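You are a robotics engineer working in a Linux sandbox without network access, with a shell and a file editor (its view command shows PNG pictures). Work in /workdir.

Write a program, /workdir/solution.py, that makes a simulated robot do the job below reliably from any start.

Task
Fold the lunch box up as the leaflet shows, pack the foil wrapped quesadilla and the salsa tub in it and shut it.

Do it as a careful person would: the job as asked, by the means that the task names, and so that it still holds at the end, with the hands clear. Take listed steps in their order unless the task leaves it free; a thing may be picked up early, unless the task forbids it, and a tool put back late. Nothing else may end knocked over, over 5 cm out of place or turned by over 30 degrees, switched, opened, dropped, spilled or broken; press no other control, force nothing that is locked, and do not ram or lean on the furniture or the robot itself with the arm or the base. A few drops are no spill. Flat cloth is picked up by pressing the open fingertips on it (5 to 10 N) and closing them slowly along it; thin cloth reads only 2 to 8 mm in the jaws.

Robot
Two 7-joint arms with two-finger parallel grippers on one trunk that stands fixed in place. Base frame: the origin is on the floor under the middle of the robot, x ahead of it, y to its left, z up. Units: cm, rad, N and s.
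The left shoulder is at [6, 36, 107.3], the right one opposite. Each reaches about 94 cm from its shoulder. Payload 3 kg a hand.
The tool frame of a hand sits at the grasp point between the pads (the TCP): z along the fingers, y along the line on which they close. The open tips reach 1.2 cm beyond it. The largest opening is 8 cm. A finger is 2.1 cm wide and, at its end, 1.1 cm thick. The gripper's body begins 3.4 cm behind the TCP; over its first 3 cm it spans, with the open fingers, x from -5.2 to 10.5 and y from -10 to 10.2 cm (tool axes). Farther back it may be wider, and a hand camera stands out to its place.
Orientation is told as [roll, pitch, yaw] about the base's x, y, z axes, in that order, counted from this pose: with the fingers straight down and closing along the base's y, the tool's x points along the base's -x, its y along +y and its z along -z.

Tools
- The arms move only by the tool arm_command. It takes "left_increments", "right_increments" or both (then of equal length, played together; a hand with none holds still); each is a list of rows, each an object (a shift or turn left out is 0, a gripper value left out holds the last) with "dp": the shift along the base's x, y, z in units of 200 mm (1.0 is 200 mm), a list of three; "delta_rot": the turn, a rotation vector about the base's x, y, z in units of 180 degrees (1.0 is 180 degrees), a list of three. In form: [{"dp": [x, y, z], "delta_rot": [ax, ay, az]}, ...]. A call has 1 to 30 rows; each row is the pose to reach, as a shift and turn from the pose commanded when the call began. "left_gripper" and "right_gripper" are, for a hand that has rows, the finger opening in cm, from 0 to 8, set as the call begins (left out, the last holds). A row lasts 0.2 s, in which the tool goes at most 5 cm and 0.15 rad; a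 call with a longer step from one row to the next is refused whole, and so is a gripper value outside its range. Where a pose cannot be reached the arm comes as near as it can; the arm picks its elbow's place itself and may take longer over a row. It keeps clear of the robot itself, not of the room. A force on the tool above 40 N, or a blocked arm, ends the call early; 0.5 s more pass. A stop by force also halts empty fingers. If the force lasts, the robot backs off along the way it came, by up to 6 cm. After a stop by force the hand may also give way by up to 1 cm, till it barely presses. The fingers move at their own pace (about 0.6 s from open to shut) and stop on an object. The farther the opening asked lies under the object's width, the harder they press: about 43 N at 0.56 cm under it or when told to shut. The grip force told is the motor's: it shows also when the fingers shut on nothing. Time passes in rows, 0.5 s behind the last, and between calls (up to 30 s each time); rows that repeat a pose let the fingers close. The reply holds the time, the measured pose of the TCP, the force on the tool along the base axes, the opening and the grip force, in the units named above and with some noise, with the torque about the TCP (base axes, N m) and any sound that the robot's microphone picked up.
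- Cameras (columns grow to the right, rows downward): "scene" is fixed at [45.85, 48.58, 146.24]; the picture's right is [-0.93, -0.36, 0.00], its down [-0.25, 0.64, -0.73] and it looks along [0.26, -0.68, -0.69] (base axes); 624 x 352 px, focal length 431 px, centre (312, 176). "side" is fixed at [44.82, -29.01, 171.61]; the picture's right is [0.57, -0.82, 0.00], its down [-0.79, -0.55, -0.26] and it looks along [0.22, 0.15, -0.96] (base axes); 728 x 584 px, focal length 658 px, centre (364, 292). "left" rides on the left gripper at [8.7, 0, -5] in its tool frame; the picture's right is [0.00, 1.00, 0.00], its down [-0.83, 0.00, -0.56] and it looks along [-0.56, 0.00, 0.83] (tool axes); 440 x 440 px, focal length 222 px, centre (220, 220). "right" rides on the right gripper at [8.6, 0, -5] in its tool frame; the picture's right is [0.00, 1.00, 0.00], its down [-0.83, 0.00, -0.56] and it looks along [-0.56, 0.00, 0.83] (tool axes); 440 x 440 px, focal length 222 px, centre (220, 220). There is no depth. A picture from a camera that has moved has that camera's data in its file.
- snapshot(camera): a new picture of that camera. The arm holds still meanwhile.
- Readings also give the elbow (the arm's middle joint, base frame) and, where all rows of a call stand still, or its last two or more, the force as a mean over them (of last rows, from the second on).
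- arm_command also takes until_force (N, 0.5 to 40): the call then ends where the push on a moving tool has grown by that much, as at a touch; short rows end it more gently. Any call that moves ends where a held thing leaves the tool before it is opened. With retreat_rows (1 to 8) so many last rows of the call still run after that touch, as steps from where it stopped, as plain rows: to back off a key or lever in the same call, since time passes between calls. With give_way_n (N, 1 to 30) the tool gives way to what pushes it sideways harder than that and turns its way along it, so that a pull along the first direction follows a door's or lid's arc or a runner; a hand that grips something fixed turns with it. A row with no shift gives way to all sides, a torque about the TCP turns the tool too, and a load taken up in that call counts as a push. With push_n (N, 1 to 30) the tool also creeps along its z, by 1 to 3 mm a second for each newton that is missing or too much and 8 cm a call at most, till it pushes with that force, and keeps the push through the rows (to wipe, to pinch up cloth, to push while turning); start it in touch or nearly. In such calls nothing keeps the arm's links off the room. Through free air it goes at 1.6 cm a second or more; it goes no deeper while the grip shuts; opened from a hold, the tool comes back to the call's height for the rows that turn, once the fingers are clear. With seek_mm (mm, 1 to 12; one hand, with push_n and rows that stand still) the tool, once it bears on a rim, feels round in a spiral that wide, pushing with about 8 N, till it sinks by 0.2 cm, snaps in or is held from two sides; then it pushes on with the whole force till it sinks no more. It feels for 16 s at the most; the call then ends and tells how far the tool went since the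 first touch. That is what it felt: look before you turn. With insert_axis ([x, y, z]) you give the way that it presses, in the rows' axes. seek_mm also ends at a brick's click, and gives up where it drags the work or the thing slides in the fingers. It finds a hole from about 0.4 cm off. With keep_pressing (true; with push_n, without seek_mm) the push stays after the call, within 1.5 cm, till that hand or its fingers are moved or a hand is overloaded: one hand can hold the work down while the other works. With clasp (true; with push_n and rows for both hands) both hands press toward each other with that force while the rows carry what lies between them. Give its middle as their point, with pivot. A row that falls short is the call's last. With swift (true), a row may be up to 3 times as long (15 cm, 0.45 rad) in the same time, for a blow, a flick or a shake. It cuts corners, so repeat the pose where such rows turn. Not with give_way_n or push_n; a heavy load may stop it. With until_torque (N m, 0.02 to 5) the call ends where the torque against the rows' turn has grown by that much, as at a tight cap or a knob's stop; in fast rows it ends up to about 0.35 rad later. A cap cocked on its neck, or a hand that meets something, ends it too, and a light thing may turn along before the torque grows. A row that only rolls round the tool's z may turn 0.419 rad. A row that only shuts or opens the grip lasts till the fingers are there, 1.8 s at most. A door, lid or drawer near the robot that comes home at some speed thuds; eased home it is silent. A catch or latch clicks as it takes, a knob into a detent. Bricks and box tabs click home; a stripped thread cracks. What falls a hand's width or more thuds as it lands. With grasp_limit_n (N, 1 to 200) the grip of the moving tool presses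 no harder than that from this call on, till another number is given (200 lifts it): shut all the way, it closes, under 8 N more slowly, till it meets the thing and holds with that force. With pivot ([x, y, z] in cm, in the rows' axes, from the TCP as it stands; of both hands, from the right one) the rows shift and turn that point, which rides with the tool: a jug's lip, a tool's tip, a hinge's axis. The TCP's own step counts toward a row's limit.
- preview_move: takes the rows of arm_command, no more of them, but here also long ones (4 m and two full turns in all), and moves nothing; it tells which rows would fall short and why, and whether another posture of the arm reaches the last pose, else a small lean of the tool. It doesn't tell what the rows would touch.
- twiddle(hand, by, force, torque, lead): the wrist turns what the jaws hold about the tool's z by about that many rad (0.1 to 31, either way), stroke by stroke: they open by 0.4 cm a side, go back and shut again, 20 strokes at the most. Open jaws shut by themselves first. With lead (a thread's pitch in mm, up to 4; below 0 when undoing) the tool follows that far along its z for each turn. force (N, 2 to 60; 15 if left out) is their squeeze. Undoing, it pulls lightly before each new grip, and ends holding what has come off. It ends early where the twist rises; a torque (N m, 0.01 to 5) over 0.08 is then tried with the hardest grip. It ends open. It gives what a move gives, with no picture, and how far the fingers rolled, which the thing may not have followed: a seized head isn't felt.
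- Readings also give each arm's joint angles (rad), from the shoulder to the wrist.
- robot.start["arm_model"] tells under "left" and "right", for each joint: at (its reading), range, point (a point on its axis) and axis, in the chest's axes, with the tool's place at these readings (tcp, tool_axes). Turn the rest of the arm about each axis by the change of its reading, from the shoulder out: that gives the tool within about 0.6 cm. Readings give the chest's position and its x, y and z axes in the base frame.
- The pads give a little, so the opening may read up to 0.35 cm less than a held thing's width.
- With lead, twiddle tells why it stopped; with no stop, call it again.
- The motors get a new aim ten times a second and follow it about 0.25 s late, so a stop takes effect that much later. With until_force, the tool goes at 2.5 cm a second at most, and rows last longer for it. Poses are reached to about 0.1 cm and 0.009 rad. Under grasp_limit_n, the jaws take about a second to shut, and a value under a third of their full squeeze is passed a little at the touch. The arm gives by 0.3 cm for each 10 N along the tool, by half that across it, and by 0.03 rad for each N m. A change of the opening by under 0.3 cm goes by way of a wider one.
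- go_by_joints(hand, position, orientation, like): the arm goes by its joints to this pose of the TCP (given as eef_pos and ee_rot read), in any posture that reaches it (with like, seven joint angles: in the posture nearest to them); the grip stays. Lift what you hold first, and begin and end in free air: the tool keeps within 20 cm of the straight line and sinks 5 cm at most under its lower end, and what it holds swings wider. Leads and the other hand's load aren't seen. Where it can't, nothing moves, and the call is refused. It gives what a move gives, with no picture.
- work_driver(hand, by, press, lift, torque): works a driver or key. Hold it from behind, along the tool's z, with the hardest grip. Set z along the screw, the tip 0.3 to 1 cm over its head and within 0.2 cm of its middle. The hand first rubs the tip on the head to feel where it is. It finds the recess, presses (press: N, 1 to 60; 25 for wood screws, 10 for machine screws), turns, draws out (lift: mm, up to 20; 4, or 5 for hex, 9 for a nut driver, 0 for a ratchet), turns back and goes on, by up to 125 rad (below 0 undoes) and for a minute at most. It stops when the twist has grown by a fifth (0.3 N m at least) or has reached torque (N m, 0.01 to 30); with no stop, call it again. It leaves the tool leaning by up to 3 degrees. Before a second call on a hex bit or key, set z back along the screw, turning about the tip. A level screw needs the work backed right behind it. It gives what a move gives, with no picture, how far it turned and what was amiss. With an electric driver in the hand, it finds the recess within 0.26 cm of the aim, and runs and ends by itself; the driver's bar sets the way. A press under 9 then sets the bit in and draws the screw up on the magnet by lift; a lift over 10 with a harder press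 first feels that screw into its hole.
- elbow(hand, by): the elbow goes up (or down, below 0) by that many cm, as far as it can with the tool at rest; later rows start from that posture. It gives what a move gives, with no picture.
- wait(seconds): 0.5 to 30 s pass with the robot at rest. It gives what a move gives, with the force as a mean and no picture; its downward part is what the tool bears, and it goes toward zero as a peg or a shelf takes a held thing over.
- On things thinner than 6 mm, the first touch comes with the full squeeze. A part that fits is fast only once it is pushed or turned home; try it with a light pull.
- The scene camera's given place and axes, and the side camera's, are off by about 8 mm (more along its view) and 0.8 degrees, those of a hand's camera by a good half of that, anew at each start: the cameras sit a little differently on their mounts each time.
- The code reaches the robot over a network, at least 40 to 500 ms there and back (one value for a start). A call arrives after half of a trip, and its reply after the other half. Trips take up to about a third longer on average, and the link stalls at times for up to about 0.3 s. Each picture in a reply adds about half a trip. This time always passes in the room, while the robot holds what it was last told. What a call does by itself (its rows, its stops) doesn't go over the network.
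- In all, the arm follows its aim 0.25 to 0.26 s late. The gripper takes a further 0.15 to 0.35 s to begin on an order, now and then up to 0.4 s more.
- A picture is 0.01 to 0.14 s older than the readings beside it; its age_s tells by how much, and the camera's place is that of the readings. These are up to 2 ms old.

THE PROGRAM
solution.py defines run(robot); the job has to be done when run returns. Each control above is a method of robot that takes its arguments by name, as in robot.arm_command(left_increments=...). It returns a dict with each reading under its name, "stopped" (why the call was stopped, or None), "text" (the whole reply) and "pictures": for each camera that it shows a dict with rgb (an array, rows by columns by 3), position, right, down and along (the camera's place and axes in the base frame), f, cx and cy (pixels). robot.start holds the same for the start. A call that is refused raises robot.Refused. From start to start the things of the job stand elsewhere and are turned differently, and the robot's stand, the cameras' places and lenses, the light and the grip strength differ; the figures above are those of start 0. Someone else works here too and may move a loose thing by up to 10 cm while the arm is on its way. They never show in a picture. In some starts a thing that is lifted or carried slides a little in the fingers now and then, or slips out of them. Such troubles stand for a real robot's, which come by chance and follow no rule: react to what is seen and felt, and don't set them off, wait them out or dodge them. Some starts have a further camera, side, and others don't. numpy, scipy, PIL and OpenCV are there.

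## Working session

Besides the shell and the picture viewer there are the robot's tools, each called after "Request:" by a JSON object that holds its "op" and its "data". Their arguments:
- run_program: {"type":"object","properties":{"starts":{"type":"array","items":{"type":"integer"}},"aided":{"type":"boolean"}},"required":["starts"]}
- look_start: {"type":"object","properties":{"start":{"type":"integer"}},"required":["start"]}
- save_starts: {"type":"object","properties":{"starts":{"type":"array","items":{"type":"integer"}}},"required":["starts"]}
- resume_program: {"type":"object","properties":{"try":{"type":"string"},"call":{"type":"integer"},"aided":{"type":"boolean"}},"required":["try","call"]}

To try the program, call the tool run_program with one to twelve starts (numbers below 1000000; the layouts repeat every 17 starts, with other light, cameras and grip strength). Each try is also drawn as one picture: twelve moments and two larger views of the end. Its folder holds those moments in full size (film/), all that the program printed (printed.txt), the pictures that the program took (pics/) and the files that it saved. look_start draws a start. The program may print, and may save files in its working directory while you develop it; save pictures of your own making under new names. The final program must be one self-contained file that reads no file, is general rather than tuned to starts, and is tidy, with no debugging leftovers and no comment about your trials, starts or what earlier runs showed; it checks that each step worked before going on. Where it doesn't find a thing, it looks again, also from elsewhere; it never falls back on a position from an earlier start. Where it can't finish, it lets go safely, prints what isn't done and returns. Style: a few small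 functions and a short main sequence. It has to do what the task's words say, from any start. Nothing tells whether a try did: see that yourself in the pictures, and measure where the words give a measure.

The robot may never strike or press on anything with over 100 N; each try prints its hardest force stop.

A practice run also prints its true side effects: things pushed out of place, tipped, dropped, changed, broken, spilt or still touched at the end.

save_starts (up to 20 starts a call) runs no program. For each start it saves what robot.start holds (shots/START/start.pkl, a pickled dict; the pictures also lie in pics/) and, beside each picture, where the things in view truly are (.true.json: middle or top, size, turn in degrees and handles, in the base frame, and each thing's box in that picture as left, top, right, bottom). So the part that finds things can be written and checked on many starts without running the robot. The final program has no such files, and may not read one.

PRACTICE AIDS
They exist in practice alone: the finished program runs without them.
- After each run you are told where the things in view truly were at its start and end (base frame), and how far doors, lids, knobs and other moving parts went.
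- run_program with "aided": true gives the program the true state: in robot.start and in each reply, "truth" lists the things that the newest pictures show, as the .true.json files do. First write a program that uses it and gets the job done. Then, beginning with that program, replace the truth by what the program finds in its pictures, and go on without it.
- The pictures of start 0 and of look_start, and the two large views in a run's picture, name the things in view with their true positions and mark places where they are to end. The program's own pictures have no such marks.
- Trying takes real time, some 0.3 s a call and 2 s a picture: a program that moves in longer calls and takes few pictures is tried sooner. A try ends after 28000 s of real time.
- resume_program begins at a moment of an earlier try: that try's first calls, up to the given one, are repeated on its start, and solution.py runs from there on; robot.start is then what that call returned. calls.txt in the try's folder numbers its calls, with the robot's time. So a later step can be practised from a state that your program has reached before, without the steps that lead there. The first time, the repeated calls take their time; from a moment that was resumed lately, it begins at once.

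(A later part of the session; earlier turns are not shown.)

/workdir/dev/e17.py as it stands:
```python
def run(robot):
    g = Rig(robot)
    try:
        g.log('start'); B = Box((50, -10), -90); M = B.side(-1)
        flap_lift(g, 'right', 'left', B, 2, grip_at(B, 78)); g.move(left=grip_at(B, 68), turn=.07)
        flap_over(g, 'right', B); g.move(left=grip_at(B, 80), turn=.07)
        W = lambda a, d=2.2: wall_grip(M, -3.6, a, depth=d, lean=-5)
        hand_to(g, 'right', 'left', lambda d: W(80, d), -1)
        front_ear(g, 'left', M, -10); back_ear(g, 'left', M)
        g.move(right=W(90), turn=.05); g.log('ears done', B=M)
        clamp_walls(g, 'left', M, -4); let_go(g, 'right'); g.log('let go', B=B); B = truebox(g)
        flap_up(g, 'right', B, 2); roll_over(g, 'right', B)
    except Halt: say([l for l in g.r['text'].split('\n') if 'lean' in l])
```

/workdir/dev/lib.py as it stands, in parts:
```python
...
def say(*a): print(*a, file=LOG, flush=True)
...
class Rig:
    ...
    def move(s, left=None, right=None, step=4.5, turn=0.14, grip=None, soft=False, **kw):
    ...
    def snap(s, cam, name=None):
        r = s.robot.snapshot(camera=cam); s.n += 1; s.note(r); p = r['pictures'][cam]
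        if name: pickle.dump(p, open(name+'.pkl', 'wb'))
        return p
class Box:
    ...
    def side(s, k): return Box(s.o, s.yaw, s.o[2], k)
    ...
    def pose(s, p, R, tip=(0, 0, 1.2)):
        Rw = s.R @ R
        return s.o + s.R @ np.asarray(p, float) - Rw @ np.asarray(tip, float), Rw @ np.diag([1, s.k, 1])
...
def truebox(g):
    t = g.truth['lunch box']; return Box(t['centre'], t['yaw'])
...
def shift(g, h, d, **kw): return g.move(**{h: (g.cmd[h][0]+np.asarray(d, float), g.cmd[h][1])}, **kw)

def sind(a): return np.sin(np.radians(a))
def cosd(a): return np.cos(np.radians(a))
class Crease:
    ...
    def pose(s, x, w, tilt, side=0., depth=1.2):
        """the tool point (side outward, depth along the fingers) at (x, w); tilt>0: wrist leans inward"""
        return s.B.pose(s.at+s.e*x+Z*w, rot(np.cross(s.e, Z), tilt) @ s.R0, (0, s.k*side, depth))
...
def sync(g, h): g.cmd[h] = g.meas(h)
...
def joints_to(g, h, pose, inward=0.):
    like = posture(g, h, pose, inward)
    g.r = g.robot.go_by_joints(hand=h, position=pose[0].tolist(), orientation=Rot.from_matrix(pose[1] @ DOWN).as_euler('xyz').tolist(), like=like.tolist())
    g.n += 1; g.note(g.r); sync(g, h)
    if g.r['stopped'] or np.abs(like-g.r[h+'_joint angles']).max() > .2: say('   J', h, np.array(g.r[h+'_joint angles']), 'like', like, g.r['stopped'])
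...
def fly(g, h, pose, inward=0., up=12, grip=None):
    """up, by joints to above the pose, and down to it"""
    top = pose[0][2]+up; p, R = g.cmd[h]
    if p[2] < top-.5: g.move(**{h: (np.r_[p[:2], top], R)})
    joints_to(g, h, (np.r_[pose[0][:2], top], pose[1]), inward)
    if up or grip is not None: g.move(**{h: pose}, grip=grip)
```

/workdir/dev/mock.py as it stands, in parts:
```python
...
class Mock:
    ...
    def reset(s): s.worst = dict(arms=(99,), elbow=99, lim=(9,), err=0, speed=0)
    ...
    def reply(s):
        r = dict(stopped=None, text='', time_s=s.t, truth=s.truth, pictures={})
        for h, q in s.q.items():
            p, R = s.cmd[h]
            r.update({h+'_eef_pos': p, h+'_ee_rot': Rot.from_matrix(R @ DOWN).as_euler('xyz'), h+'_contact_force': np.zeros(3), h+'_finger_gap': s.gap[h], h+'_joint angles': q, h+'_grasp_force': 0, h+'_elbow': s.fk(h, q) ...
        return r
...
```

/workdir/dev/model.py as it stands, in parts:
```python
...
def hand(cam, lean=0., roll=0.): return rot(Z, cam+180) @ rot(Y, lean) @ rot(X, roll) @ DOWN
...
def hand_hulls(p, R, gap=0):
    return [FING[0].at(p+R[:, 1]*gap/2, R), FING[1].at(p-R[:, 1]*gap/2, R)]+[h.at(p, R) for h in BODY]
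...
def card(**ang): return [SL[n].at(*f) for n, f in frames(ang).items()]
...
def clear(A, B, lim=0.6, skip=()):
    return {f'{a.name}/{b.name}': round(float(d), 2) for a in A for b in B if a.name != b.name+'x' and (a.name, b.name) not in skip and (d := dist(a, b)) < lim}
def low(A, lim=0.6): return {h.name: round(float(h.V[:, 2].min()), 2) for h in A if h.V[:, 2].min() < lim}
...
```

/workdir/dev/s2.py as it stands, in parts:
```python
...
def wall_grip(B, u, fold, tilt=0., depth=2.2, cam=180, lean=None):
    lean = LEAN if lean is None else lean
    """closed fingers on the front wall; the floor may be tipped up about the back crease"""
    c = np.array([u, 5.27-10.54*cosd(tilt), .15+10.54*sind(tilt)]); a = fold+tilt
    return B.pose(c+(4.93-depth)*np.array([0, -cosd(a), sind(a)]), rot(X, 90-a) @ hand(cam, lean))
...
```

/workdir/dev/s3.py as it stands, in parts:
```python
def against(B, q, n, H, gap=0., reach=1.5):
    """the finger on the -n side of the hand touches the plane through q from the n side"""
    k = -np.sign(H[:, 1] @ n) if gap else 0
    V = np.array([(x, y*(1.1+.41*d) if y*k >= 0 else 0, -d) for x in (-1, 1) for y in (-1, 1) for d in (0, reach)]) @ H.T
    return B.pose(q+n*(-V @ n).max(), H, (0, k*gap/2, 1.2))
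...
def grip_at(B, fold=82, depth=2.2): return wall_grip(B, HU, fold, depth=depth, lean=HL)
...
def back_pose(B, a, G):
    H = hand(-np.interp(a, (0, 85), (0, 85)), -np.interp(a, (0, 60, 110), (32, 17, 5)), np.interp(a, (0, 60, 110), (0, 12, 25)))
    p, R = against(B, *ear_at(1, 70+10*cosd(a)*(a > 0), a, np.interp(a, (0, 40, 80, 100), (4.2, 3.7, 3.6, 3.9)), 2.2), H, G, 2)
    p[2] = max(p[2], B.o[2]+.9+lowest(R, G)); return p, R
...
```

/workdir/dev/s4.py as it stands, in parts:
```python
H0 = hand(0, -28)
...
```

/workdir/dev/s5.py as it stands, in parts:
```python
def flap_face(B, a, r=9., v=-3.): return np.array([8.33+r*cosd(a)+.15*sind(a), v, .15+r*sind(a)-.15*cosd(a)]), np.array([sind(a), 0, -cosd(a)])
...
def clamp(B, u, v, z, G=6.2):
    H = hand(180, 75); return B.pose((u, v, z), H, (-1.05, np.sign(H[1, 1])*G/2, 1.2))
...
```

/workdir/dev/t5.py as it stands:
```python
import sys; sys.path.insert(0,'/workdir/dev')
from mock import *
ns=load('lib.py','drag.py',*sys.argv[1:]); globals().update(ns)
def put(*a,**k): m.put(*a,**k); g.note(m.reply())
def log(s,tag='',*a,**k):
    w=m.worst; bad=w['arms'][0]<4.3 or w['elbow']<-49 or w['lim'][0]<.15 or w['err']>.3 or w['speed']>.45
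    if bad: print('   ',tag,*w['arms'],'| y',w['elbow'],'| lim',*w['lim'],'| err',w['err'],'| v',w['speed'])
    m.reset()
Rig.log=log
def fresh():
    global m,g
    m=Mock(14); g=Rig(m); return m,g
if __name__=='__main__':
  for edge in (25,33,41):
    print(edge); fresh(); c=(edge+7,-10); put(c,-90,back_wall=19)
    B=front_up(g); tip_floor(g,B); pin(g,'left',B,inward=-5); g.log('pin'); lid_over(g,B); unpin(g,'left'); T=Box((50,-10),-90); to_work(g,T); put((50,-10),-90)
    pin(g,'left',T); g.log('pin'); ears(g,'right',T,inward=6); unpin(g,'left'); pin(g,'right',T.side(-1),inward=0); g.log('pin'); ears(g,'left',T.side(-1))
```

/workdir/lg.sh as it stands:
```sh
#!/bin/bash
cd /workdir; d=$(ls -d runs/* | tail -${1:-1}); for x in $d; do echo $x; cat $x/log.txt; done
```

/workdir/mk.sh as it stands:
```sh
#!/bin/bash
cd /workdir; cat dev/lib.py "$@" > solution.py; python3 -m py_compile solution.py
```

```bash
cd /workdir; cat > dev/t13.py <<'E'
import sys; sys.path.insert(0,'/workdir/dev')
from t5 import *
import model as md
B=Box((0,0),0,0)
for (u,v,z),bw in (((8,11,5.9),60),((8,8.9,5.9),67),((8,6.2,5.9),85),((7.5,5.45,4.9),90),((7.5,5.45,4.15),90)):
    p,R=clamp(B,u,v,z); A=md.hand_hulls(p,R,6.2)
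    print(u,v,z,md.low(A,1.2),md.clear(A,md.card(BW=bw,FW=90,RFE=77,RBE=73),.6))
M=B.side(-1)
for a in (80,90):
  p,R=wall_grip(M,-3.6,a,lean=-5); print(md.clear(md.hand_hulls(p,R,.3),md.card(BW=65,FW=a,RFE=77,RBE=73,ROW=50,RWT=3,RIW=3),1.))
for a in (80,108):
  p,R=against(B,*flap_face(B,a),H0); print(md.clear(md.hand_hulls(p,R,0),md.card(BW=65,FW=68,ROW=a),1.5))
m,g=fresh(); put((50,-10),-90); B=truebox(g); M=B.side(-1)
joints_to(g,'left',grip_at(B,82),-7); p,R=back_pose(B,70,2.5); joints_to(g,'right',(p+B.R@[2,-1,6],R),2); m.reset(); m.start={**m.start,**m.reply()}; run(m)
E
python3 dev/t13.py s2.py s3.py s4.py s5.py e17.py
```

```text
8 11 5.9 {} {'f+/RLW': 0.33, 'f-/RBE': 0.59, 'body/RLW': 0.27}
8 8.9 5.9 {} {'f+/LID': 0.31, 'f+/RLW': -0.15, 'body/RLW': 0.27}
8 6.2 5.9 {} {'f+/LID': 0.32, 'f+/RLW': 0.02, 'body/RLW': 0.28}
7.5 5.45 4.9 {} {'f+/BW': 0.03, 'f+/LID': 0.03, 'f+/RBE': 0.27, 'f+/RLW': 0.03, 'f-/RFE': 0.44, 'body/RLW': 0.26}
7.5 5.45 4.15 {} {'f+/BW': 0.03, 'f+/LID': 0.03, 'f+/RBE': 0.27, 'f+/RLW': 0.03, 'f-/RFE': -0.06, 'body/RLW': 0.54}
{'f+/FW': -0.0, 'f-/FW': -0.0, 'cam/RIW': 0.3}
{'f+/FW': -0.0, 'f-/FW': 0.0, 'cam/RIW': -0.17}
{'f+/RIW': -0.0, 'f-/RIW': -0.0}
{'f+/RIW': 0.0, 'f-/RIW': 0.0}
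    lifted 13.5 l7 hand | y -42.1 | lim 0.07 l 6 | err 0 | v 0.42
    level 14.4 l7 hand | y -50.1 | lim 0.07 l 6 | err 0 | v 0.16
    flap top 12.9 l7 hand | y -40.2 | lim 0.01 l 6 | err 0 | v 0.35
    flap free 14.3 l7 hand | y -48.3 | lim 0.01 l 6 | err 0 | v 0.1
    both 6.4 hand l7 | y -48.3 | lim 0.09 l 6 | err 0 | v 0.21
    front top 4.2 hand l7 | y -38.2 | lim 0.39 r 4 | err 0 | v 0.01
    flap 88 16.2 cam l7 | y -49.9 | lim 0.44 r 4 | err 0 | v 0.11
```

```bash
cd /workdir; sed -i 's/grip_at(B, 68)/grip_at(B, 72)/; s/lean=-5)/lean=-2)/' dev/e17.py; ./mk.sh dev/drag.py dev/s2.py dev/s3.py dev/s4.py dev/s5.py dev/e17.py
```

```text
(no output)
```

Request:
{"op": "resume_program", "data": {"try": "058_start14", "call": 86, "aided": true}}

```text
start 14: the program ran to its end; ended at 254 s after 45 calls; force stops 1, the hardest at 48 N; side effects: lunch left front ear is still touched; lunch lid is still touched; lunch left dust is still touched; lunch right inner is still touched; picture: runs/063_start14/film.png
truly, at the start (base frame, cm): lunch box middle [46.8, -7.0, 74.1], turned -74.0 degrees; foil wrapped quesadilla middle [40.9, -37.6, 74.8], turned -6.0 degrees; lunch box inside top [47.2, -6.9, 74.3], turned -74.0 degrees; salsa tub middle [51.3, -33.1, 75.0], turned -116.0 degrees; lunch box left wall top middle [43.0, 6.3, 74.1], turned to 0.0 degrees (shut 90.0, open 0.0); lunch box left outer wall middle [43.8, 3.5, 74.1], turned to -0.0 degrees (shut 90.0, open 0.0); lunch box left inner wall middle [42.2, 9.0, 74.1], turned to 0.0 degrees (shut 90.0, open 0.0); lunch box left front ear middle [36.6, 0.8, 74.1], turned to -0.0 degrees (shut 90.0, open 0.0); lunch box right inner wall middle [51.4, -22.9, 74.1], turned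 to 0.0 degrees (shut 90.0, open 0.0); lunch box left back ear middle [51.3, 5.0, 74.1], turned to 0.0 degrees (shut 90.0, open 0.0); lunch box right wall top middle [50.7, -20.2, 74.1], turned to 0.0 degrees (shut 90.0, open 0.0); lunch box right front ear middle [42.3, -19.0, 74.1], turned to -0.0 degrees (shut 90.0, open 0.0); lunch box front wall middle [39.4, -9.1, 74.1], turned to 0.0 degrees (shut 90.0, open 0.0); green lid middle [41.8, 21.2, 75.2], turned 90.0 degrees; lunch box right outer wall middle [49.9, -17.4, 74.1], turned to -0.0 degrees (shut 90.0, open 0.0); lunch box back wall middle [54.3, -4.8, 74.1], turned to -0.0 degrees (shut 90.0, open 0.0)
truly, at the end (base frame, cm): lunch box middle [49.7, -9.6, 74.2], turned -90.0 degrees; foil wrapped quesadilla middle [40.8, -37.3, 74.8], turned -2.0 degrees; lunch box inside top [50.1, -9.6, 74.3], turned -90.0 degrees; salsa tub middle [51.3, -33.1, 75.0], turned -116.0 degrees; lunch box right inner wall middle [49.7, -19.5, 81.0], turned to -64.9 degrees (shut 90.0, open 0.0); lunch box left back ear middle [53.4, -0.3, 76.7], turned to 54.3 degrees (shut 90.0, open 0.0); lunch box right wall top middle [49.7, -20.4, 78.5], turned to 111.2 degrees (shut 90.0, open 0.0); lunch box right outer wall middle [49.7, -19.4, 76.3], turned to 57.0 degrees (shut 90.0, open 0.0); lunch box right back ear middle [52.9, -17.9, 76.7], turned to 83.8 degrees (shut 90.0, open 0.0); lunch box right front ear middle [46.8, -17.7, 76.5], turned to 88.9 degrees (shut 90.0, open 0.0); lunch box left outer wall middle [49.8, 1.3, 74.2], turned to 0.1 degrees (shut 90.0, open 0.0); lunch box left front ear middle [46.9, -1.3, 76.5], turned to 80.6 degrees (shut 90.0, open 0.0); lunch box left lid wing middle [56.0, -0.6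, 84.4], turned to 0.6 degrees (shut 90.0, open 0.0); lunch box right lid wing middle [55.9, -18.7, 84.4], turned to -0.8 degrees (shut 90.0, open 0.0); lunch box left wall top middle [49.8, 4.1, 74.2], turned to 0.6 degrees (shut 90.0, open 0.0); lunch box back wall middle [55.2, -9.7, 76.7], turned to 85.1 degrees (shut 90.0, open 0.0)
truly, parts that move: lunch box left wall top turns from 90 (shut) to 0 (open) degrees: 0 at the start, -0.1 to 0.7 on the way, 0.6 at the end; lunch box left outer wall turns from 90 (shut) to 0 (open) degrees: -0 at the start, -0 to 2.5 on the way, 0.1 at the end; lunch box left inner wall turns from 90 (shut) to 0 (open) degrees: 0 at the start, 0 to 0.4 on the way, 0.4 at the end; lunch box left front ear turns from 90 (shut) to 0 (open) degrees: -0 at the start, -0.3 to 146 on the way, 80.6 at the end; lunch box right inner wall turns from 90 (shut) to 0 (open) degrees: 0 at the start, -68.4 to 12.6 on the way, -64.9 at the end; lunch box left back ear turns from 90 (shut) to 0 (open) degrees: 0 at the start, -1 to 108.8 on the way, 54.3 at the end; lunch box right wall top turns from 90 (shut) to 0 (open) degrees: 0 at the start, -0.5 to 112.3 on the way, 111.2 at the end; lunch box right front ear turns from 90 (shut) to 0 (open) degrees: -0 at the start, -0 to 109.8 on the way, 88.9 at the end
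```

```bash
cd /workdir; ./lg.sh | cut -c1-250
```

```text
runs/063_start14
[0] start: l[44.26 -4.29 78.21] F[-0.1 0.8 7.9] g0.29 r[52.66 -24.40 83.86] F[1.2 0.0 -0.1] g2.51 | FW=81 RBE=73 RFE=79 @50.2,-9.9,-90
[1] lifted: l[-5.76 -6.19 7.64] F[-0.8 0.0 0.2] g0.27 e[-0.02 -0.13 -0.53] 0.5d r[14.44 2.66 9.83] F[-0.1 0.1 0.5] g2.51 ql[0.6 0.6 -0.1 2.3 -1.1 -0.5 0.1] | FW=61 LOW=2 RBE=72 RFE=79 @49.7,-10.3,-90 tilt18
[6] level: l[-5.84 -6.16 4.06] F[-2.7 -1.1 13.5] g0.24 e[-0.10 -0.10 0.19] 0.7d r[16.40 -3.05 4.81] F[1.0 -0.0 -0.3] g0.01 ql[0.7 0.6 -0.1 2.3 -1.0 -0.4 0.0] | BW=64 FW=78 RBE=72 RFE=79 RIW=8 ROW=32 RWT=9 @50.0,-9.7,-90
[7] flap 70: l[-5.81 -6.18 4.05] F[-1.5 -0.1 7.7] g0.24 e[-0.07 -0.12 0.18] 0.2d r[12.47 -2.93 9.11] F[1.5 0.2 -0.1] g0.01 ql[0.7 0.6 -0.1 2.3 -1.0 -0.4 0.0] | BW=64? FW=77 RBE=77 RFE=82 RIW=6 ROW=67 RWT=7 @50.0,-9.8,-90
[9] flap top: l[-5.75 -6.61 3.93] F[-0.3 -3.1 16.0] g0.24 e[-0.01 -0.17 0.17] 0.2d r[7.00 -3.01 10.00] F[2.3 -0.3 -0.4] g0.01 ql[1.0 0.7 -0.3 2.4 -0.7 -0.5 -0.1] | BW=64? FW=71 RBE=104 RFE=110 RIW=10 ROW=97 RWT=12 @49.9,-9.9,-90
[10] flap free: l[-5.70 -6.58 3.93] F[1.1 -0.7 14.9] g0.24 e[0.04 -0.14 0.17] 0.3d r[21.55 -3.01 12.43] F[0.7 -0.3 0.0] g0.01 ql[1.0 0.7 -0.3 2.4 -0.7 -0.5 -0.1] | BW=64 FW=71 RBE=73 RFE=79 ROW=46 @49.9,-9.9,-90
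[16] both: l[43.99 -4.42 78.07] F[0.4 0.0 13.7] g0.26 e[-0.08 -0.16 0.18] 0.1d r[44.09 -13.67 77.89] F[-1.7 0.7 0.3] g0.28 | BW=64 FW=80 RBE=72 RFE=79 ROW=46 @50.0,-10.0,-90
[21] front 90: l[9.88 -2.47 3.94] F[1.8 -0.7 -1.6] g0.00 r[-3.61 -5.87 3.94] F[-1.2 0.8 1.4] g0.28 | BW=65 FW=79 LFE=87 RBE=72 RFE=79 ROW=46 @50.1,-10.0,-90
[22] front top: l[6.72 -2.34 3.89] F[0.5 0.2 0.3] g0.00 r[-3.63 -5.88 3.88] F[-0.6 -0.6 0.5] g0.28 e[0.01 0.07 -0.14] 0.5d | BW=65 FW=80 LFE=146 RBE=72 RFE=79 ROW=46 @50.0,-9.9,-90
[23] front free: l[12.91 -3.83 9.50] F[-0.1 0.4 -0.2] g0.00 e[0.22 -0.03 0.12] 0.3d | BW=65 FW=80 LFE=74 RBE=72 RFE=79 ROW=46 @50.0,-9.9,-90
[24] behind: l[11.77 14.33 2.65] F[6.7 0.8 1.7] g7.01 e[0.33 0.10 0.26] 0.3d r[-3.89 -5.85 3.90] F[-5.2 -0.7 2.8] g0.28 e[-0.25 0.10 -0.12] 1.3d | BW=66 FW=80 LFE=74 LLW=7 RBE=72 RFE=79 ROW=46 @50.2,-10.5,-92
[25] back 50: l[14.74 6.42 3.30] F[0.2 0.2 0.5] g7.00 e[-0.12 -0.12 0.12] 0.2d r[-3.62 -5.86 3.90] F[-1.4 -0.4 0.2] g0.28 e[0.02 0.09 -0.12] 0.5d | BW=66? FW=80 LBE=43 LFE=74 RBE=73 RFE=79 ROW=44 @50.0,-9.9,-90
[26] back 90: l[11.03 2.55 4.28] F[4.9 1.4 0.3] g2.52 e[0.12 0.03 0.08] 0.9d r[-3.82 -5.87 3.91] F[-4.2 -1.4 2.7] g0.28 e[-0.18 0.08 -0.11] 0.7d | BW=80 FW=80 LBE=82 LFE=74 LLW=7 RBE=74 RFE=79 ROW=41 @50.1,-10.3,-91
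[27] back top: l[7.64 3.66 4.29] F[9.6 1.7 1.1] g2.52 e[0.52 0.08 0.13] 1.1d r[-4.01 -5.73 4.00] F[-8.9 1.9 5.0] g0.55 e[-0.37 0.22 -0.02] 1.7d | BW=82 FW=80 LBE=109 LFE=74 LLW=11 RBE=76 RFE=79 ROW=40 @50.8,-11.4,-101 tilt2
[28] back free: l[14.41 2.45 9.84] F[0.7 0.7 -0.5] g2.53 r[-3.61 -5.86 3.87] F[-0.3 0.2 -0.2] g0.25 e[0.03 0.09 -0.15] 0.5d | BW=82? FW=80 LBE=54 LFE=74 RBE=73 RFE=79 ROW=40 @50.0,-10.0,-90
[29] ears done: r[-3.51 -5.34 3.97] F[-0.3 -0.5 4.9] g0.25 e[0.13 -0.07 -0.11] 0.2d | BW=68 FW=90 LBE=54 LFE=74 RBE=72 RFE=84 ROW=40 @49.9,-9.9,-90
[33] forward: l[8.95 3.08 7.10] F[0.4 0.9 -0.2] g6.23 r[-3.53 -5.35 3.97] F[-0.6 -0.8 2.2] g0.25 e[0.11 -0.08 -0.11] 0.2d | BW=83 FW=90 LBE=54 LFE=74 LLW=2 RBE=76 RFE=85 ROW=39 @49.9,-9.9,-90
[35] above: l[8.57 2.49 6.15] F[7.0 3.2 2.7] g6.31 e[0.18 0.14 -0.07] 0.4d r[-3.67 -5.38 3.95] F[-4.6 -0.9 3.3] g0.25 e[-0.03 -0.11 -0.13] 0.7d | BW=89 FW=90 LBE=54 LFE=74 RBE=83 RFE=85 ROW=38 @49.9,-10.2,-91
[36] pressed: l[8.18 2.35 4.87] F[2.5 3.2 11.7] g6.25 r[-3.62 -5.34 3.94] F[-2.8 -0.6 4.1] g0.25 e[0.02 -0.07 -0.14] 0.5d | BW=89 FW=91 LBE=54 LFE=77 RBE=83 RFE=86 ROW=38 @49.9,-10.1,-91
[38] let go: l[-8.09 2.35 4.66] F[-1.4 2.0 15.4] g6.23 e[0.09 -0.00 -0.21] 0.4d r[3.85 -5.40 10.07] F[1.0 0.6 0.1] g2.46 | BW=87 FW=93 LBE=54 LFE=78 RBE=81 RFE=88 ROW=38 @49.8,-10.1,-91
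[41] flap 88: l[-8.25 2.40 4.61] F[-1.1 2.8 15.0] g6.25 e[0.07 -0.01 -0.26] 0.3d r[10.38 -1.39 10.36] F[0.2 1.0 -0.9] g0.00 e[0.00 0.11 0.13] 0.1d | BW=87 FW=93? LBE=54 LFE=78 RBE=89 RFE=89 RIW=3 ROW=84 RWT=4 @49.7,-10.1,-91 tilt1
[42] b 50: l[-8.30 2.39 4.59] F[-1.6 0.8 14.8] g6.25 e[0.02 -0.02 -0.28] 0.4d r[6.03 -1.50 9.60] F[1.1 1.7 1.2] g0.00 | BW=87 FW=93? LBE=54 LFE=79 LOW=2 RBE=90 RFE=90 RIW=13 ROW=90 RWT=37 @49.7,-10.1,-91 tilt2
[43] b 85: l[-8.18 2.42 4.58] F[0.4 2.1 15.1] g6.26 e[0.14 0.01 -0.29] 0.3d r[8.38 0.20 7.21] F[9.4 -5.1 16.8] g5.59 e[0.30 0.20 0.55] 1.0d | BW=87 FW=93? LBE=54 LFE=79 RBE=85 RFE=89 RIW=-2 ROW=60 RWT=32 @49.7,-10.1,-91
[44] b 105: l[-8.52 2.47 4.57] F[-7.3 1.1 15.4] g6.27 e[-0.20 0.07 -0.30] 0.5d r[8.55 0.29 5.84] F[18.0 1.9 16.5] g5.80 e[0.69 0.29 0.53] 1.7d | BW=86 FW=93? LBE=54 LFE=81 RBE=81 RFE=89 RIW=-39 ROW=40 RWT=93 @49.8,-9.6,-90
   STOP stopped in row 6 (right hand): the force on the tool passed its limit at 48 N (the readings are from after the stop); the commanded pose is now the measured one
[45] HALT: l[52.51 -1.58 78.63] F[1.2 0.7 4.7] g6.27 r[50.07 -17.46 80.41] F[-0.4 0.3 0.0] g5.55 | BW=85 FW=93? LBE=54 LFE=81 RBE=84 RFE=89 RIW=-68 ROW=58 RWT=112 @49.7,-9.6,-90
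[]
```

View /workdir/runs/063_start14/film.png

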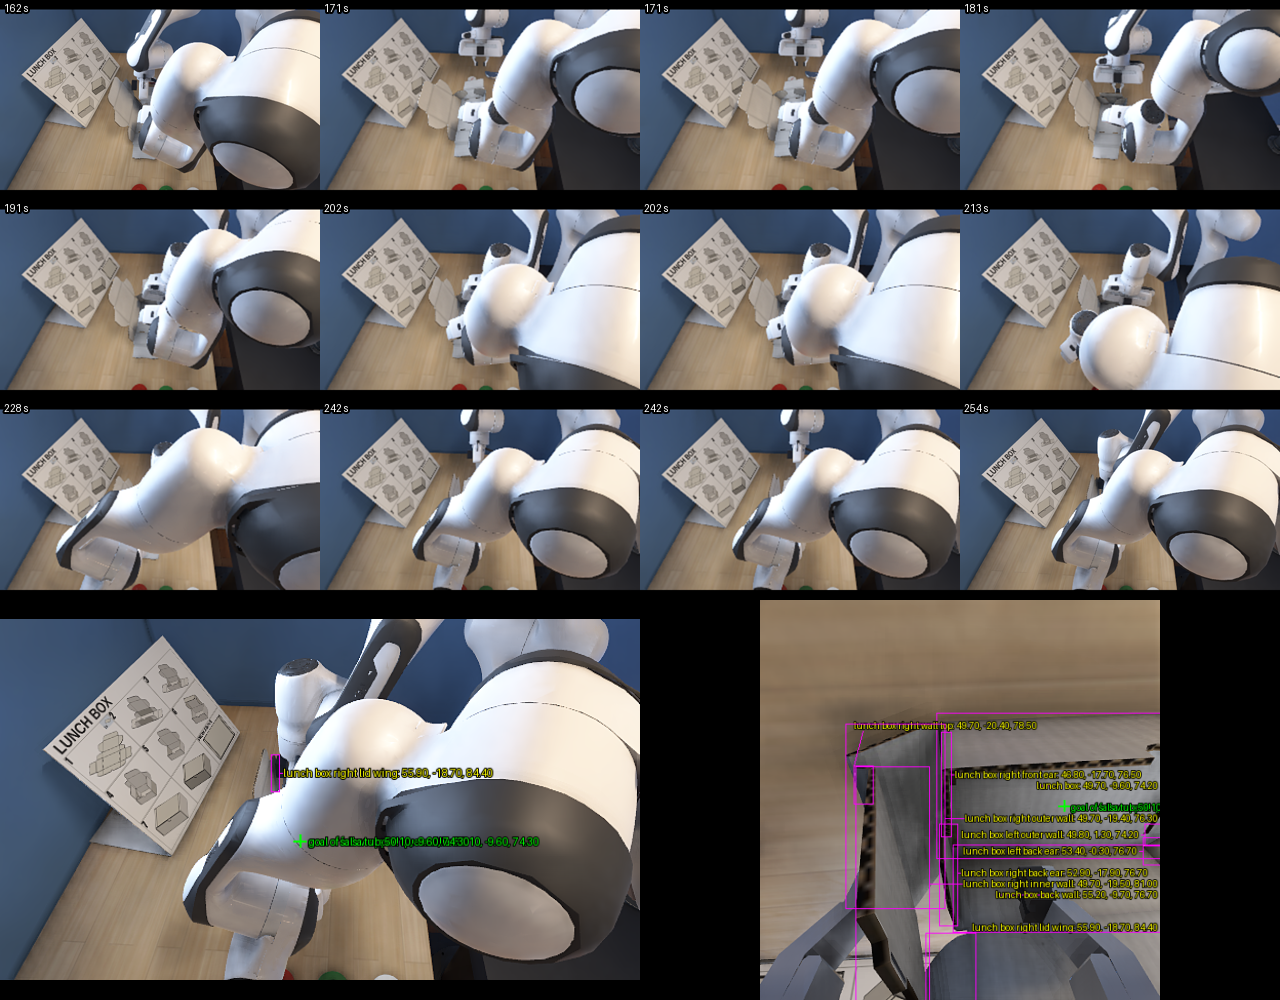

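```bash
cd /workdir
cat >> dev/s5.py <<'E'
def finger_on(B, q, n, H, gap, at=0., reach=1.5):
    """the inner finger bears on the plane through q from the n side; at: how far from its tip it is level with q"""
    k = -np.sign(H[0, 1]); P = lambda y, d: np.array([0, k*(gap/2+y*(1.1+.41*d)), 1.2-d]); T = P(1, at) if at else P(.5, 0)
    V = (np.array([P(0, 0), P(1, 0), P(1, at or reach)])-T) @ H.T
    return B.pose(q+n*(-V @ n).max(), H, T)
def roll_path(B, G=5., v=-1.):
    up = [finger_on(B, *flap_face(B, a, 10.75, v), hand(270, 0, np.interp(a, (30, 88), (25, 20))), G, 1.6) for a in (*range(30, 86, 8), 90)]
    def over(b):
        w = min(.75*b, 70); c = np.array([8.33-.7*sind(w), v, 5.24+.7*cosd(w)]); n = np.array([cosd(b), 0, sind(b)])
        return finger_on(B, c+np.interp(b, (90, 145), (3.5, 3.4))*np.array([-sind(b), 0, cosd(b)])+.15*n, n, hand(270, 0, np.interp(b, (40, 100), (20, 2))), G)
    return up, over
def roll_over(g, h, B, inward):
    up, over = roll_path(B); p, R = up[0]
    fly(g, h, (p+B.R @ [1.5, 0, 0], R), inward, 6, 5)
    g.move(**{h: up}, step=1.5); g.log('flap 90', B=B)
    for top in (50, 90, 120, 140):
        g.move(**{h: [over(b) for b in range({50: 10, 90: 60, 120: 100, 140: 130}[top], top+1, 10)]}, step=1); g.log(f'b {top}', B=B)
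    at = lambda u, z: B.pose((u, -1, z), hand(270, 0, 1))
    g.move(**{h: at(8, 1.9)}, step=.5); g.log('centred', B=B)
    for gap in (3.8, 2.8, 2, 1.4):
        g.move(**{h: [at(8, 1.9)]*2}, grip=gap); g.log(f'gap {gap}', B=B); say([l for l in g.r['text'].split('\n') if 'ound' in l or 'lick' in l])
    g.move(**{h: [at(8, 1.9)]*3}, grip=0); g.log('shut', B=B); say(g.r['text'][-400:])
    g.move(**{h: [at(8, 1.9)]*3}, grip=3); g.log('open', B=B)
E
cat > dev/e18.py <<'E'
def run(robot):
    g = Rig(robot)
    try:
        g.log('start'); B = truebox(g); roll_over(g, 'right', B, 2)
    except Halt: say([l for l in g.r['text'].split('\n') if 'lean' in l])
E
./mk.sh dev/drag.py dev/s2.py dev/s3.py dev/s4.py dev/s5.py dev/e18.py
cat > /tmp/t.py <<'E'
import sys; sys.path.insert(0,'/workdir/dev')
from t5 import *
import model as md
B=Box((0,0),0,0); up,over=roll_path(B)
for p,R in up[:3]: print(p, md.low(md.hand_hulls(p,R,5),2))
for b in range(0,141,10):
    p,R=over(b); w=min(.75*b,70); print(b,p,md.clear(md.hand_hulls(p,R,5),md.card(BW=88,FW=90,RFE=90,RBE=90,ROW=90,RWT=w,RIW=b-w),1.2))
E
python3 /tmp/t.py s2.py s3.py s4.py s5.py
```

```text
[21.4  -1.    3.23] {'f-': 0.62}
[20.61 -1.    4.53] {'f-': 1.96}
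[19.64 -1.    5.71] {}
0 [12.34 -1.    9.52] {'f+/RIW': 0.01}
10 [11.52 -1.    9.57] {'f+/RIW': -0.0}
20 [10.77 -1.    9.48] {'f+/RIW': -0.0}
30 [10.02 -1.    9.25] {'f+/RIW': -0.0}
40 [ 9.33 -1.    8.89] {'f+/RIW': -0.0}
50 [ 8.72 -1.    8.58] {'f+/RIW': 0.0}
60 [ 8.2  -1.    8.17] {'f+/RIW': 0.0}
70 [ 7.79 -1.    7.68] {'f+/RIW': -0.0}
80 [ 7.49 -1.    7.13] {'f+/RIW': -0.0, 'f-/RWT': 1.12}
90 [ 7.33 -1.    6.64] {'f+/RIW': -0.0, 'f-/RWT': 1.09}
100 [ 7.29 -1.    6.23] {'f+/RIW': 0.0, 'f-/RWT': 1.16}
110 [ 7.39 -1.    5.72] {'f+/RIW': 0.0}
120 [ 7.56 -1.    5.23] {'f+/RIW': 0.0}
130 [ 7.8  -1.    4.77] {'f+/RIW': 0.0, 'bbox/LID': 1.2, 'bbox/RLW': 1.19}
140 [ 8.12 -1.    4.34] {'f+/RIW': 0.0, 'bbox/LID': 1.18, 'bbox/RLW': 1.18}
```

Request:
{"op": "resume_program", "data": {"try": "063_start14", "call": 124, "aided": true}}

```text
start 14: the program ran to its end; ended at 260 s after 14 calls; force stops 0; side effects: lunch left front ear is still touched; lunch back is still touched; lunch right inner is still touched; picture: runs/064_start14/film.png
truly, at the start (base frame, cm): lunch box middle [46.8, -7.0, 74.1], turned -74.0 degrees; foil wrapped quesadilla middle [40.9, -37.6, 74.8], turned -6.0 degrees; lunch box inside top [47.2, -6.9, 74.3], turned -74.0 degrees; salsa tub middle [51.3, -33.1, 75.0], turned -116.0 degrees; lunch box left wall top middle [43.0, 6.3, 74.1], turned to 0.0 degrees (shut 90.0, open 0.0); lunch box left outer wall middle [43.8, 3.5, 74.1], turned to -0.0 degrees (shut 90.0, open 0.0); lunch box left inner wall middle [42.2, 9.0, 74.1], turned to 0.0 degrees (shut 90.0, open 0.0); lunch box left front ear middle [36.6, 0.8, 74.1], turned to -0.0 degrees (shut 90.0, open 0.0); lunch box right inner wall middle [51.4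, -22.9, 74.1], turned to 0.0 degrees (shut 90.0, open 0.0); lunch box left back ear middle [51.3, 5.0, 74.1], turned to 0.0 degrees (shut 90.0, open 0.0); lunch box right wall top middle [50.7, -20.2, 74.1], turned to 0.0 degrees (shut 90.0, open 0.0); lunch box right front ear middle [42.3, -19.0, 74.1], turned to -0.0 degrees (shut 90.0, open 0.0); lunch box front wall middle [39.4, -9.1, 74.1], turned to 0.0 degrees (shut 90.0, open 0.0); green lid middle [41.8, 21.2, 75.2], turned 90.0 degrees; lunch box right outer wall middle [49.9, -17.4, 74.1], turned to -0.0 degrees (shut 90.0, open 0.0); lunch box back wall middle [54.3, -4.8, 74.1], turned to -0.0 degrees (shut 90.0, open 0.0)
truly, at the end (base frame, cm): lunch box middle [49.7, -10.2, 74.2], turned -90.0 degrees; foil wrapped quesadilla middle [40.9, -37.6, 74.8], turned -6.0 degrees; lunch box inside top [50.1, -10.2, 74.4], turned -90.0 degrees; salsa tub middle [51.8, -32.2, 75.0], turned -130.0 degrees; lunch box right outer wall middle [49.6, -18.6, 76.9], turned to 88.6 degrees (shut 90.0, open 0.0); lunch box right inner wall middle [49.6, -17.2, 77.3], turned to 98.0 degrees (shut 90.0, open 0.0); lunch box right front ear middle [46.7, -18.2, 76.6], turned to 89.4 degrees (shut 90.0, open 0.0); lunch box left back ear middle [53.3, -0.9, 76.7], turned to 54.5 degrees (shut 90.0, open 0.0); lunch box right wall top middle [49.6, -18.3, 79.6], turned to 64.2 degrees (shut 90.0, open 0.0); lunch box right back ear middle [52.8, -18.2, 76.8], turned to 89.3 degrees (shut 90.0, open 0.0); lunch box left outer wall middle [49.8, 0.7, 74.2], turned to 1.3 degrees (shut 90.0, open 0.0); lunch box left front ear middle [46.8, -1.7, 76.5], turned to 78.3 degrees (shut 90.0, open 0.0); lunch box left lid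 wing middle [55.6, -1.1, 84.4], turned to 0.9 degrees (shut 90.0, open 0.0); lunch box left wall top middle [49.8, 3.6, 74.2], turned to 0.6 degrees (shut 90.0, open 0.0); lunch box back wall middle [55.1, -10.2, 76.8], turned to 86.4 degrees (shut 90.0, open 0.0); lunch box front wall middle [44.5, -10.1, 76.7], turned to 91.7 degrees (shut 90.0, open 0.0)
truly, parts that move: lunch box left wall top turns from 90 (shut) to 0 (open) degrees: 0 at the start, -0.1 to 0.7 on the way, 0.6 at the end; lunch box left outer wall turns from 90 (shut) to 0 (open) degrees: -0 at the start, -0 to 2.5 on the way, 1.3 at the end; lunch box left inner wall turns from 90 (shut) to 0 (open) degrees: 0 at the start, 0 to 0.4 on the way, 0.4 at the end; lunch box left front ear turns from 90 (shut) to 0 (open) degrees: -0 at the start, -0.3 to 145.5 on the way, 78.3 at the end; lunch box right inner wall turns from 90 (shut) to 0 (open) degrees: 0 at the start, 0 to 110 on the way, 98 at the end; lunch box left back ear turns from 90 (shut) to 0 (open) degrees: 0 at the start, -1 to 108.9 on the way, 54.5 at the end; lunch box right wall top turns from 90 (shut) to 0 (open) degrees: 0 at the start, -0.2 to 71 on the way, 64.2 at the end; lunch box right front ear turns from 90 (shut) to 0 (open) degrees: -0 at the start, -0 to 109.7 on the way, 89.4 at the end
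```

```bash
cd /workdir; ./lg.sh | cut -c1-250
```

```text
runs/064_start14
[0] start: l[52.36 -1.83 78.66] F[1.6 1.6 13.2] g6.25 r[44.70 -13.78 84.10] F[1.3 0.0 -0.2] g2.45 | BW=87 FW=93 LBE=55 LFE=78 RBE=81 RFE=88 ROW=38 @49.8,-10.1,-90
[3] flap 90: l[-8.26 2.55 4.61] F[-0.5 1.4 14.9] g6.24 r[12.46 -0.91 9.00] F[-0.2 -0.5 -0.3] g4.98 e[0.12 0.09 -0.07] 0.4d | BW=87 FW=93? LBE=54 LFE=78 RBE=89 RFE=89 RIW=4 ROW=87 RWT=4 @49.8,-10.1,-90
[4] b 50: l[-8.23 2.56 4.58] F[-1.3 0.8 14.5] g6.25 r[8.76 -0.96 8.63] F[2.3 0.4 1.0] g4.96 | BW=87 FW=93? LBE=54 LFE=78 RBE=90 RFE=90 RIW=12 ROW=90 RWT=38 @49.7,-10.1,-91 tilt1
[5] b 90: l[-8.17 2.57 4.58] F[-0.5 2.0 14.9] g6.24 r[7.37 -0.96 6.78] F[2.0 0.7 2.2] g4.95 e[0.04 0.04 0.14] 0.3d | BW=87 FW=93? LBE=54 LFE=78 RBE=90 RFE=90 RIW=18 ROW=90 RWT=68 @49.7,-10.1,-91
[6] b 120: l[-8.12 2.53 4.62] F[1.8 1.5 14.7] g6.22 e[0.15 -0.03 -0.04] 0.1d r[7.52 -0.97 5.39] F[-0.8 -0.3 3.1] g4.96 e[-0.04 0.03 0.16] 0.0d | BW=87 FW=93? LBE=54 LFE=79 RBE=90 RFE=90 RIW=47 ROW=90 RWT=69 @49.7,-10.1,-91
[7] b 140: l[-8.14 2.52 4.62] F[0.8 0.6 15.1] g6.21 r[7.98 -0.96 4.46] F[-1.9 -0.3 1.8] g4.97 e[-0.14 0.04 0.12] 0.1d | BW=87 FW=93? LBE=54 LFE=79 RBE=90 RFE=90 RIW=66 ROW=90 RWT=70 @49.7,-10.1,-91
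[8] centred: l[-8.16 2.52 4.62] F[1.3 0.8 15.5] g6.21 r[8.04 -0.90 3.19] F[-1.9 0.8 2.1] g4.96 | BW=87 FW=92 LBE=54 LFE=78 RBE=90 RFE=90 RIW=80 ROW=90 RWT=70 @49.7,-10.1,-91
[9] gap 3.8: l[-8.16 2.53 4.62] F[0.3 1.1 14.4] g6.21 r[8.02 -0.92 3.09] F[-1.4 -0.4 0.8] g3.79 | BW=87 FW=92 LBE=54 LFE=78 RBE=89 RFE=90 RIW=87 ROW=90 RWT=70 @49.7,-10.1,-91
[]
[10] gap 2.8: l[-8.18 2.53 4.60] F[0.7 1.3 15.0] g6.26 | BW=87 FW=92 LBE=54 LFE=78 RBE=89 RFE=89 RIW=94 ROW=89 RWT=71 @49.7,-10.1,-91
[]
[11] gap 2: l[-8.19 2.53 4.60] F[-0.4 1.9 15.3] g6.26 r[7.97 -0.98 3.11] F[-1.6 0.4 0.5] g2.05 | BW=87 FW=92 LBE=54 LFE=78 RBE=89 RFE=89 RIW=98 ROW=89 RWT=71 @49.7,-10.2,-91 tilt1
[]
[12] gap 1.4: l[-8.21 2.54 4.59] F[-0.4 1.0 15.8] g6.26 | BW=87 FW=92 LBE=54 LFE=78 RBE=89 RFE=90 RIW=103 ROW=89 RWT=71 @49.7,-10.2,-91 tilt1
[]
[13] shut: l[-8.14 2.53 4.59] F[-0.5 0.9 16.2] g6.26 e[0.13 -0.03 -0.07] 0.1d r[8.08 -0.95 3.03] F[2.1 1.8 0.3] g0.89 | BW=87 FW=92 LBE=54 LFE=78 RBE=90 RFE=90 RIW=110 ROW=90 RWT=70 @49.7,-10.2,-91
_mean force: [0.75, -0.01, 0.08]
right_wrist_torque: [-0.46, 0.03, -0.25]
right_finger_gap: 0.89
right_grasp_force: 37.3
right_joint angles: [0.887, 0.463, -0.391, 2.45, 0.606, 0.309, -0.045]
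right_elbow: [21.6, -22.16, 132.34]
right joints allow a turn about the tool's z of: [2.443, -4.887]
chest position: [-0.0, -0.0, 107.31]
chest axes: [[1.0, 0.0, 0.0002], [0.0, 1.0, 0.0], [-0.0002, 0.0, 1.0]]
[14] open: l[-8.13 2.54 4.58] F[-0.1 0.5 14.6] g6.25 e[0.14 -0.02 -0.08] 0.1d r[8.01 -0.89 3.14] F[-1.9 -0.5 1.2] g2.99 | BW=86 FW=92 LBE=54 LFE=78 RBE=89 RFE=89 RIW=98 ROW=89 RWT=64 @49.7,-10.2,-90 tilt1
```

```bash
cd /workdir; cat > dev/e19.py <<'E'
def snd(g):
    s = [l for l in g.r['text'].split('\n') if 'ound' in l or 'lick' in l]
    if s: say('   SOUND', s)
def run(robot):
    g = Rig(robot)
    try:
        g.log('start'); B = truebox(g); say([k for k in g.r])
        g.move(right=[g.cmd['right']]*2, grip=0, grasp_limit_n=20)
        for i in range(5):
            shift(g, 'right', -Z*.25, step=.1); g.log('down', 'r', B=B); snd(g)
        g.move(right=[g.cmd['right']]*3, grip=3); g.log('open', B=B); snd(g)
        g.move(right=[g.cmd['right']]*3, grip=5); g.log('open', B=B); snd(g); g.snap('right')
    except Halt: say([l for l in g.r['text'].split('\n') if 'lean' in l])
E
./mk.sh dev/drag.py dev/s2.py dev/s3.py dev/s4.py dev/s5.py dev/e19.py
```

```text
(no output)
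```

Request:
{"op": "resume_program", "data": {"try": "064_start14", "call": 137, "aided": true}}

```text
start 14: the program ran to its end; ended at 270 s after 9 calls; force stops 0; side effects: lunch left front ear is still touched; lunch back is still touched; lunch right inner is still touched; picture: runs/065_start14/film.png
truly, at the start (base frame, cm): lunch box middle [46.8, -7.0, 74.1], turned -74.0 degrees; foil wrapped quesadilla middle [40.9, -37.6, 74.8], turned -6.0 degrees; lunch box inside top [47.2, -6.9, 74.3], turned -74.0 degrees; salsa tub middle [51.3, -33.1, 75.0], turned -116.0 degrees; lunch box left wall top middle [43.0, 6.3, 74.1], turned to 0.0 degrees (shut 90.0, open 0.0); lunch box left outer wall middle [43.8, 3.5, 74.1], turned to -0.0 degrees (shut 90.0, open 0.0); lunch box left inner wall middle [42.2, 9.0, 74.1], turned to 0.0 degrees (shut 90.0, open 0.0); lunch box left front ear middle [36.6, 0.8, 74.1], turned to -0.0 degrees (shut 90.0, open 0.0); lunch box right inner wall middle [51.4, -22.9, 74.1], turned to 0.0 degrees (shut 90.0, open 0.0); lunch box left back ear middle [51.3, 5.0, 74.1], turned to 0.0 degrees (shut 90.0, open 0.0); lunch box right wall top middle [50.7, -20.2, 74.1], turned to 0.0 degrees (shut 90.0, open 0.0); lunch box right front ear middle [42.3, -19.0, 74.1], turned to -0.0 degrees (shut 90.0, open 0.0); lunch box front wall middle [39.4, -9.1, 74.1], turned to 0.0 degrees (shut 90.0, open 0.0); green lid middle [41.8, 21.2, 75.2], turned 90.0 degrees; lunch box right outer wall middle [49.9, -17.4, 74.1], turned to -0.0 degrees (shut 90.0, open 0.0); lunch box back wall middle [54.3, -4.8, 74.1], turned to -0.0 degrees (shut 90.0, open 0.0)
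truly, at the end (base frame, cm): lunch box middle [49.7, -10.2, 74.3], turned -90.0 degrees; foil wrapped quesadilla middle [40.9, -37.6, 74.8], turned -6.0 degrees; lunch box inside top [50.1, -10.2, 74.4], turned -90.0 degrees; salsa tub middle [52.0, -32.6, 75.0], turned -124.0 degrees; lunch box right outer wall middle [49.7, -18.6, 76.9], turned to 88.2 degrees (shut 90.0, open 0.0); lunch box right inner wall middle [49.7, -16.9, 77.6], turned to 94.1 degrees (shut 90.0, open 0.0); lunch box right front ear middle [46.8, -18.2, 76.7], turned to 89.4 degrees (shut 90.0, open 0.0); lunch box left back ear middle [53.3, -0.9, 76.7], turned to 54.5 degrees (shut 90.0, open 0.0); lunch box right wall top middle [49.7, -18.3, 79.7], turned to 59.3 degrees (shut 90.0, open 0.0); lunch box right back ear middle [52.8, -18.2, 76.9], turned to 89.2 degrees (shut 90.0, open 0.0); lunch box left outer wall middle [49.8, 0.7, 74.2], turned to 1.1 degrees (shut 90.0, open 0.0); lunch box left front ear middle [46.8, -1.7, 76.5], turned to 78.0 degrees (shut 90.0, open 0.0); lunch box left lid wing middle [55.7, -1.1, 84.4], turned to 1.0 degrees (shut 90.0, open 0.0); lunch box back wall middle [55.1, -10.2, 76.8], turned to 86.2 degrees (shut 90.0, open 0.0); lunch box front wall middle [44.5, -10.2, 76.8], turned to 91.8 degrees (shut 90.0, open 0.0); lunch box right lid wing middle [55.6, -19.2, 84.7], turned to -0.3 degrees (shut 90.0, open 0.0)
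truly, parts that move: lunch box left wall top turns from 90 (shut) to 0 (open) degrees: 0 at the start, 0 to 0.6 on the way, 0.6 at the end; lunch box left outer wall turns from 90 (shut) to 0 (open) degrees: -0 at the start, -0 to 1.2 on the way, 1.1 at the end; lunch box left inner wall turns from 90 (shut) to 0 (open) degrees: 0 at the start, 0 to 0.4 on the way, 0.4 at the end; lunch box left front ear turns from 90 (shut) to 0 (open) degrees: -0 at the start, -0 to 79.2 on the way, 78 at the end; lunch box right inner wall turns from 90 (shut) to 0 (open) degrees: 0 at the start, 0 to 110.5 on the way, 94.1 at the end; lunch box left back ear turns from 90 (shut) to 0 (open) degrees: 0 at the start, 0 to 54.6 on the way, 54.5 at the end; lunch box right wall top turns from 90 (shut) to 0 (open) degrees: 0 at the start, -0.2 to 70.5 on the way, 59.3 at the end; lunch box right front ear turns from 90 (shut) to 0 (open) degrees: -0 at the start, -0 to 90 on the way, 89.4 at the end
```

```bash
cd /workdir; ./lg.sh | cut -c1-350
```

```text
runs/065_start14
[0] start: l[52.34 -1.96 78.62] F[1.1 -0.4 13.8] g6.22 r[48.89 -18.25 77.06] F[0.0 -2.4 -0.6] g0.87 | BW=87 FW=92 LBE=54 LFE=77 RBE=90 RFE=90 RIW=110 ROW=90 RWT=70 @49.7,-10.3,-90
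['stopped', 'text', 'time_s', 'left_eef_pos', 'left_ee_rot', 'left_contact_force', 'left_mean force', 'left_still pressing with', 'left_wrist_torque', 'left_finger_gap', 'left_grasp_force', 'left_joint angles', 'left_elbow', 'right_eef_pos', 'right_ee_rot', 'right_contact_force', 'right_mean force', 'right_wrist_torque', 'right_finger_gap', 'right_
[2] down: r[7.96 -0.82 2.97] F[3.8 -1.5 5.6] g0.91 e[0.01 -0.01 0.16] 0.2d | BW=87 FW=92 LBE=54 LFE=78 RBE=90 RFE=90 RIW=110 ROW=90 RWT=70 @49.7,-10.3,-90
[3] down: r[7.95 -0.82 2.96] F[3.3 -3.5 11.8] g0.91 e[-0.00 -0.01 0.40] 0.2d | BW=87 FW=92 LBE=54 LFE=78 RBE=90 RFE=90 RIW=110 ROW=90 RWT=70 @49.7,-10.3,-90
[4] down: r[7.95 -0.81 2.96] F[4.6 -5.2 19.2] g0.91 e[0.00 0.00 0.65] 0.3d | BW=87 FW=92 LBE=54 LFE=77 RBE=90 RFE=90 RIW=110 ROW=90 RWT=70 @49.7,-10.2,-90
[5] down: r[7.94 -0.80 2.95] F[5.8 -6.9 24.7] g0.91 e[-0.01 0.01 0.89] 0.4d | BW=87 FW=92 LBE=54 LFE=77 RBE=90 RFE=90 RIW=110 ROW=90 RWT=70 @49.7,-10.2,-90
[6] down: r[7.94 -0.77 2.80] F[7.5 -3.6 27.0] g0.92 e[-0.01 0.04 0.99] 0.5d | BW=87 FW=92 LBE=54 LFE=78 RBE=90 RFE=90 RIW=110 ROW=90 RWT=70 @49.7,-10.2,-90
[7] open: l[-8.36 2.66 4.58] F[0.7 0.6 14.1] g6.25 r[7.91 -0.70 2.82] F[-0.6 0.6 -0.7] g3.01 e[-0.04 0.11 1.01] 0.4d | BW=86 FW=92 LBE=54 LFE=78 RBE=89 RFE=89 RIW=101 ROW=89 RWT=64 @49.7,-10.2,-90
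[8] open: l[-8.38 2.67 4.57] F[0.5 0.7 14.2] g6.21 r[7.89 -0.72 2.77] F[-0.6 0.2 0.0] g5.04 e[-0.06 0.09 0.96] 0.4d | BW=86 FW=92 LBE=54 LFE=78 RBE=89 RFE=89 RIW=94 ROW=88 RWT=59 @49.7,-10.2,-90 tilt1
```

```bash
cd /workdir; cat > dev/e19.py <<'E'
def snd(g):
    s = [l for l in g.r['text'].split('\n') if 'ound' in l or 'lick' in l]
    if s: say('   SOUND', s)
def run(robot):
    g = Rig(robot)
    try:
        g.log('start'); B = truebox(g)
        g.move(right=[g.cmd['right']]*2, grip=1.3); sync(g, 'right'); g.move(right=B.pose((8, -1, 1.3), hand(270, 0, 1)), step=.3); g.log('low', B=B)
        for i in range(5):
            shift(g, 'right', -Z*.22, step=.1); g.log('down', 'r', B=B); snd(g)
        g.move(right=[g.cmd['right']]*3, grip=0); g.log('shut', B=B); snd(g)
        g.move(right=[g.cmd['right']]*3, grip=3); g.log('open', B=B); snd(g)
        shift(g, 'right', Z*2); g.log('up', B=B); snd(g); g.snap('right')
    except Halt: say([l for l in g.r['text'].split('\n') if 'lean' in l])
E
./mk.sh dev/drag.py dev/s2.py dev/s3.py dev/s4.py dev/s5.py dev/e19.py
```

```text
(no output)
```

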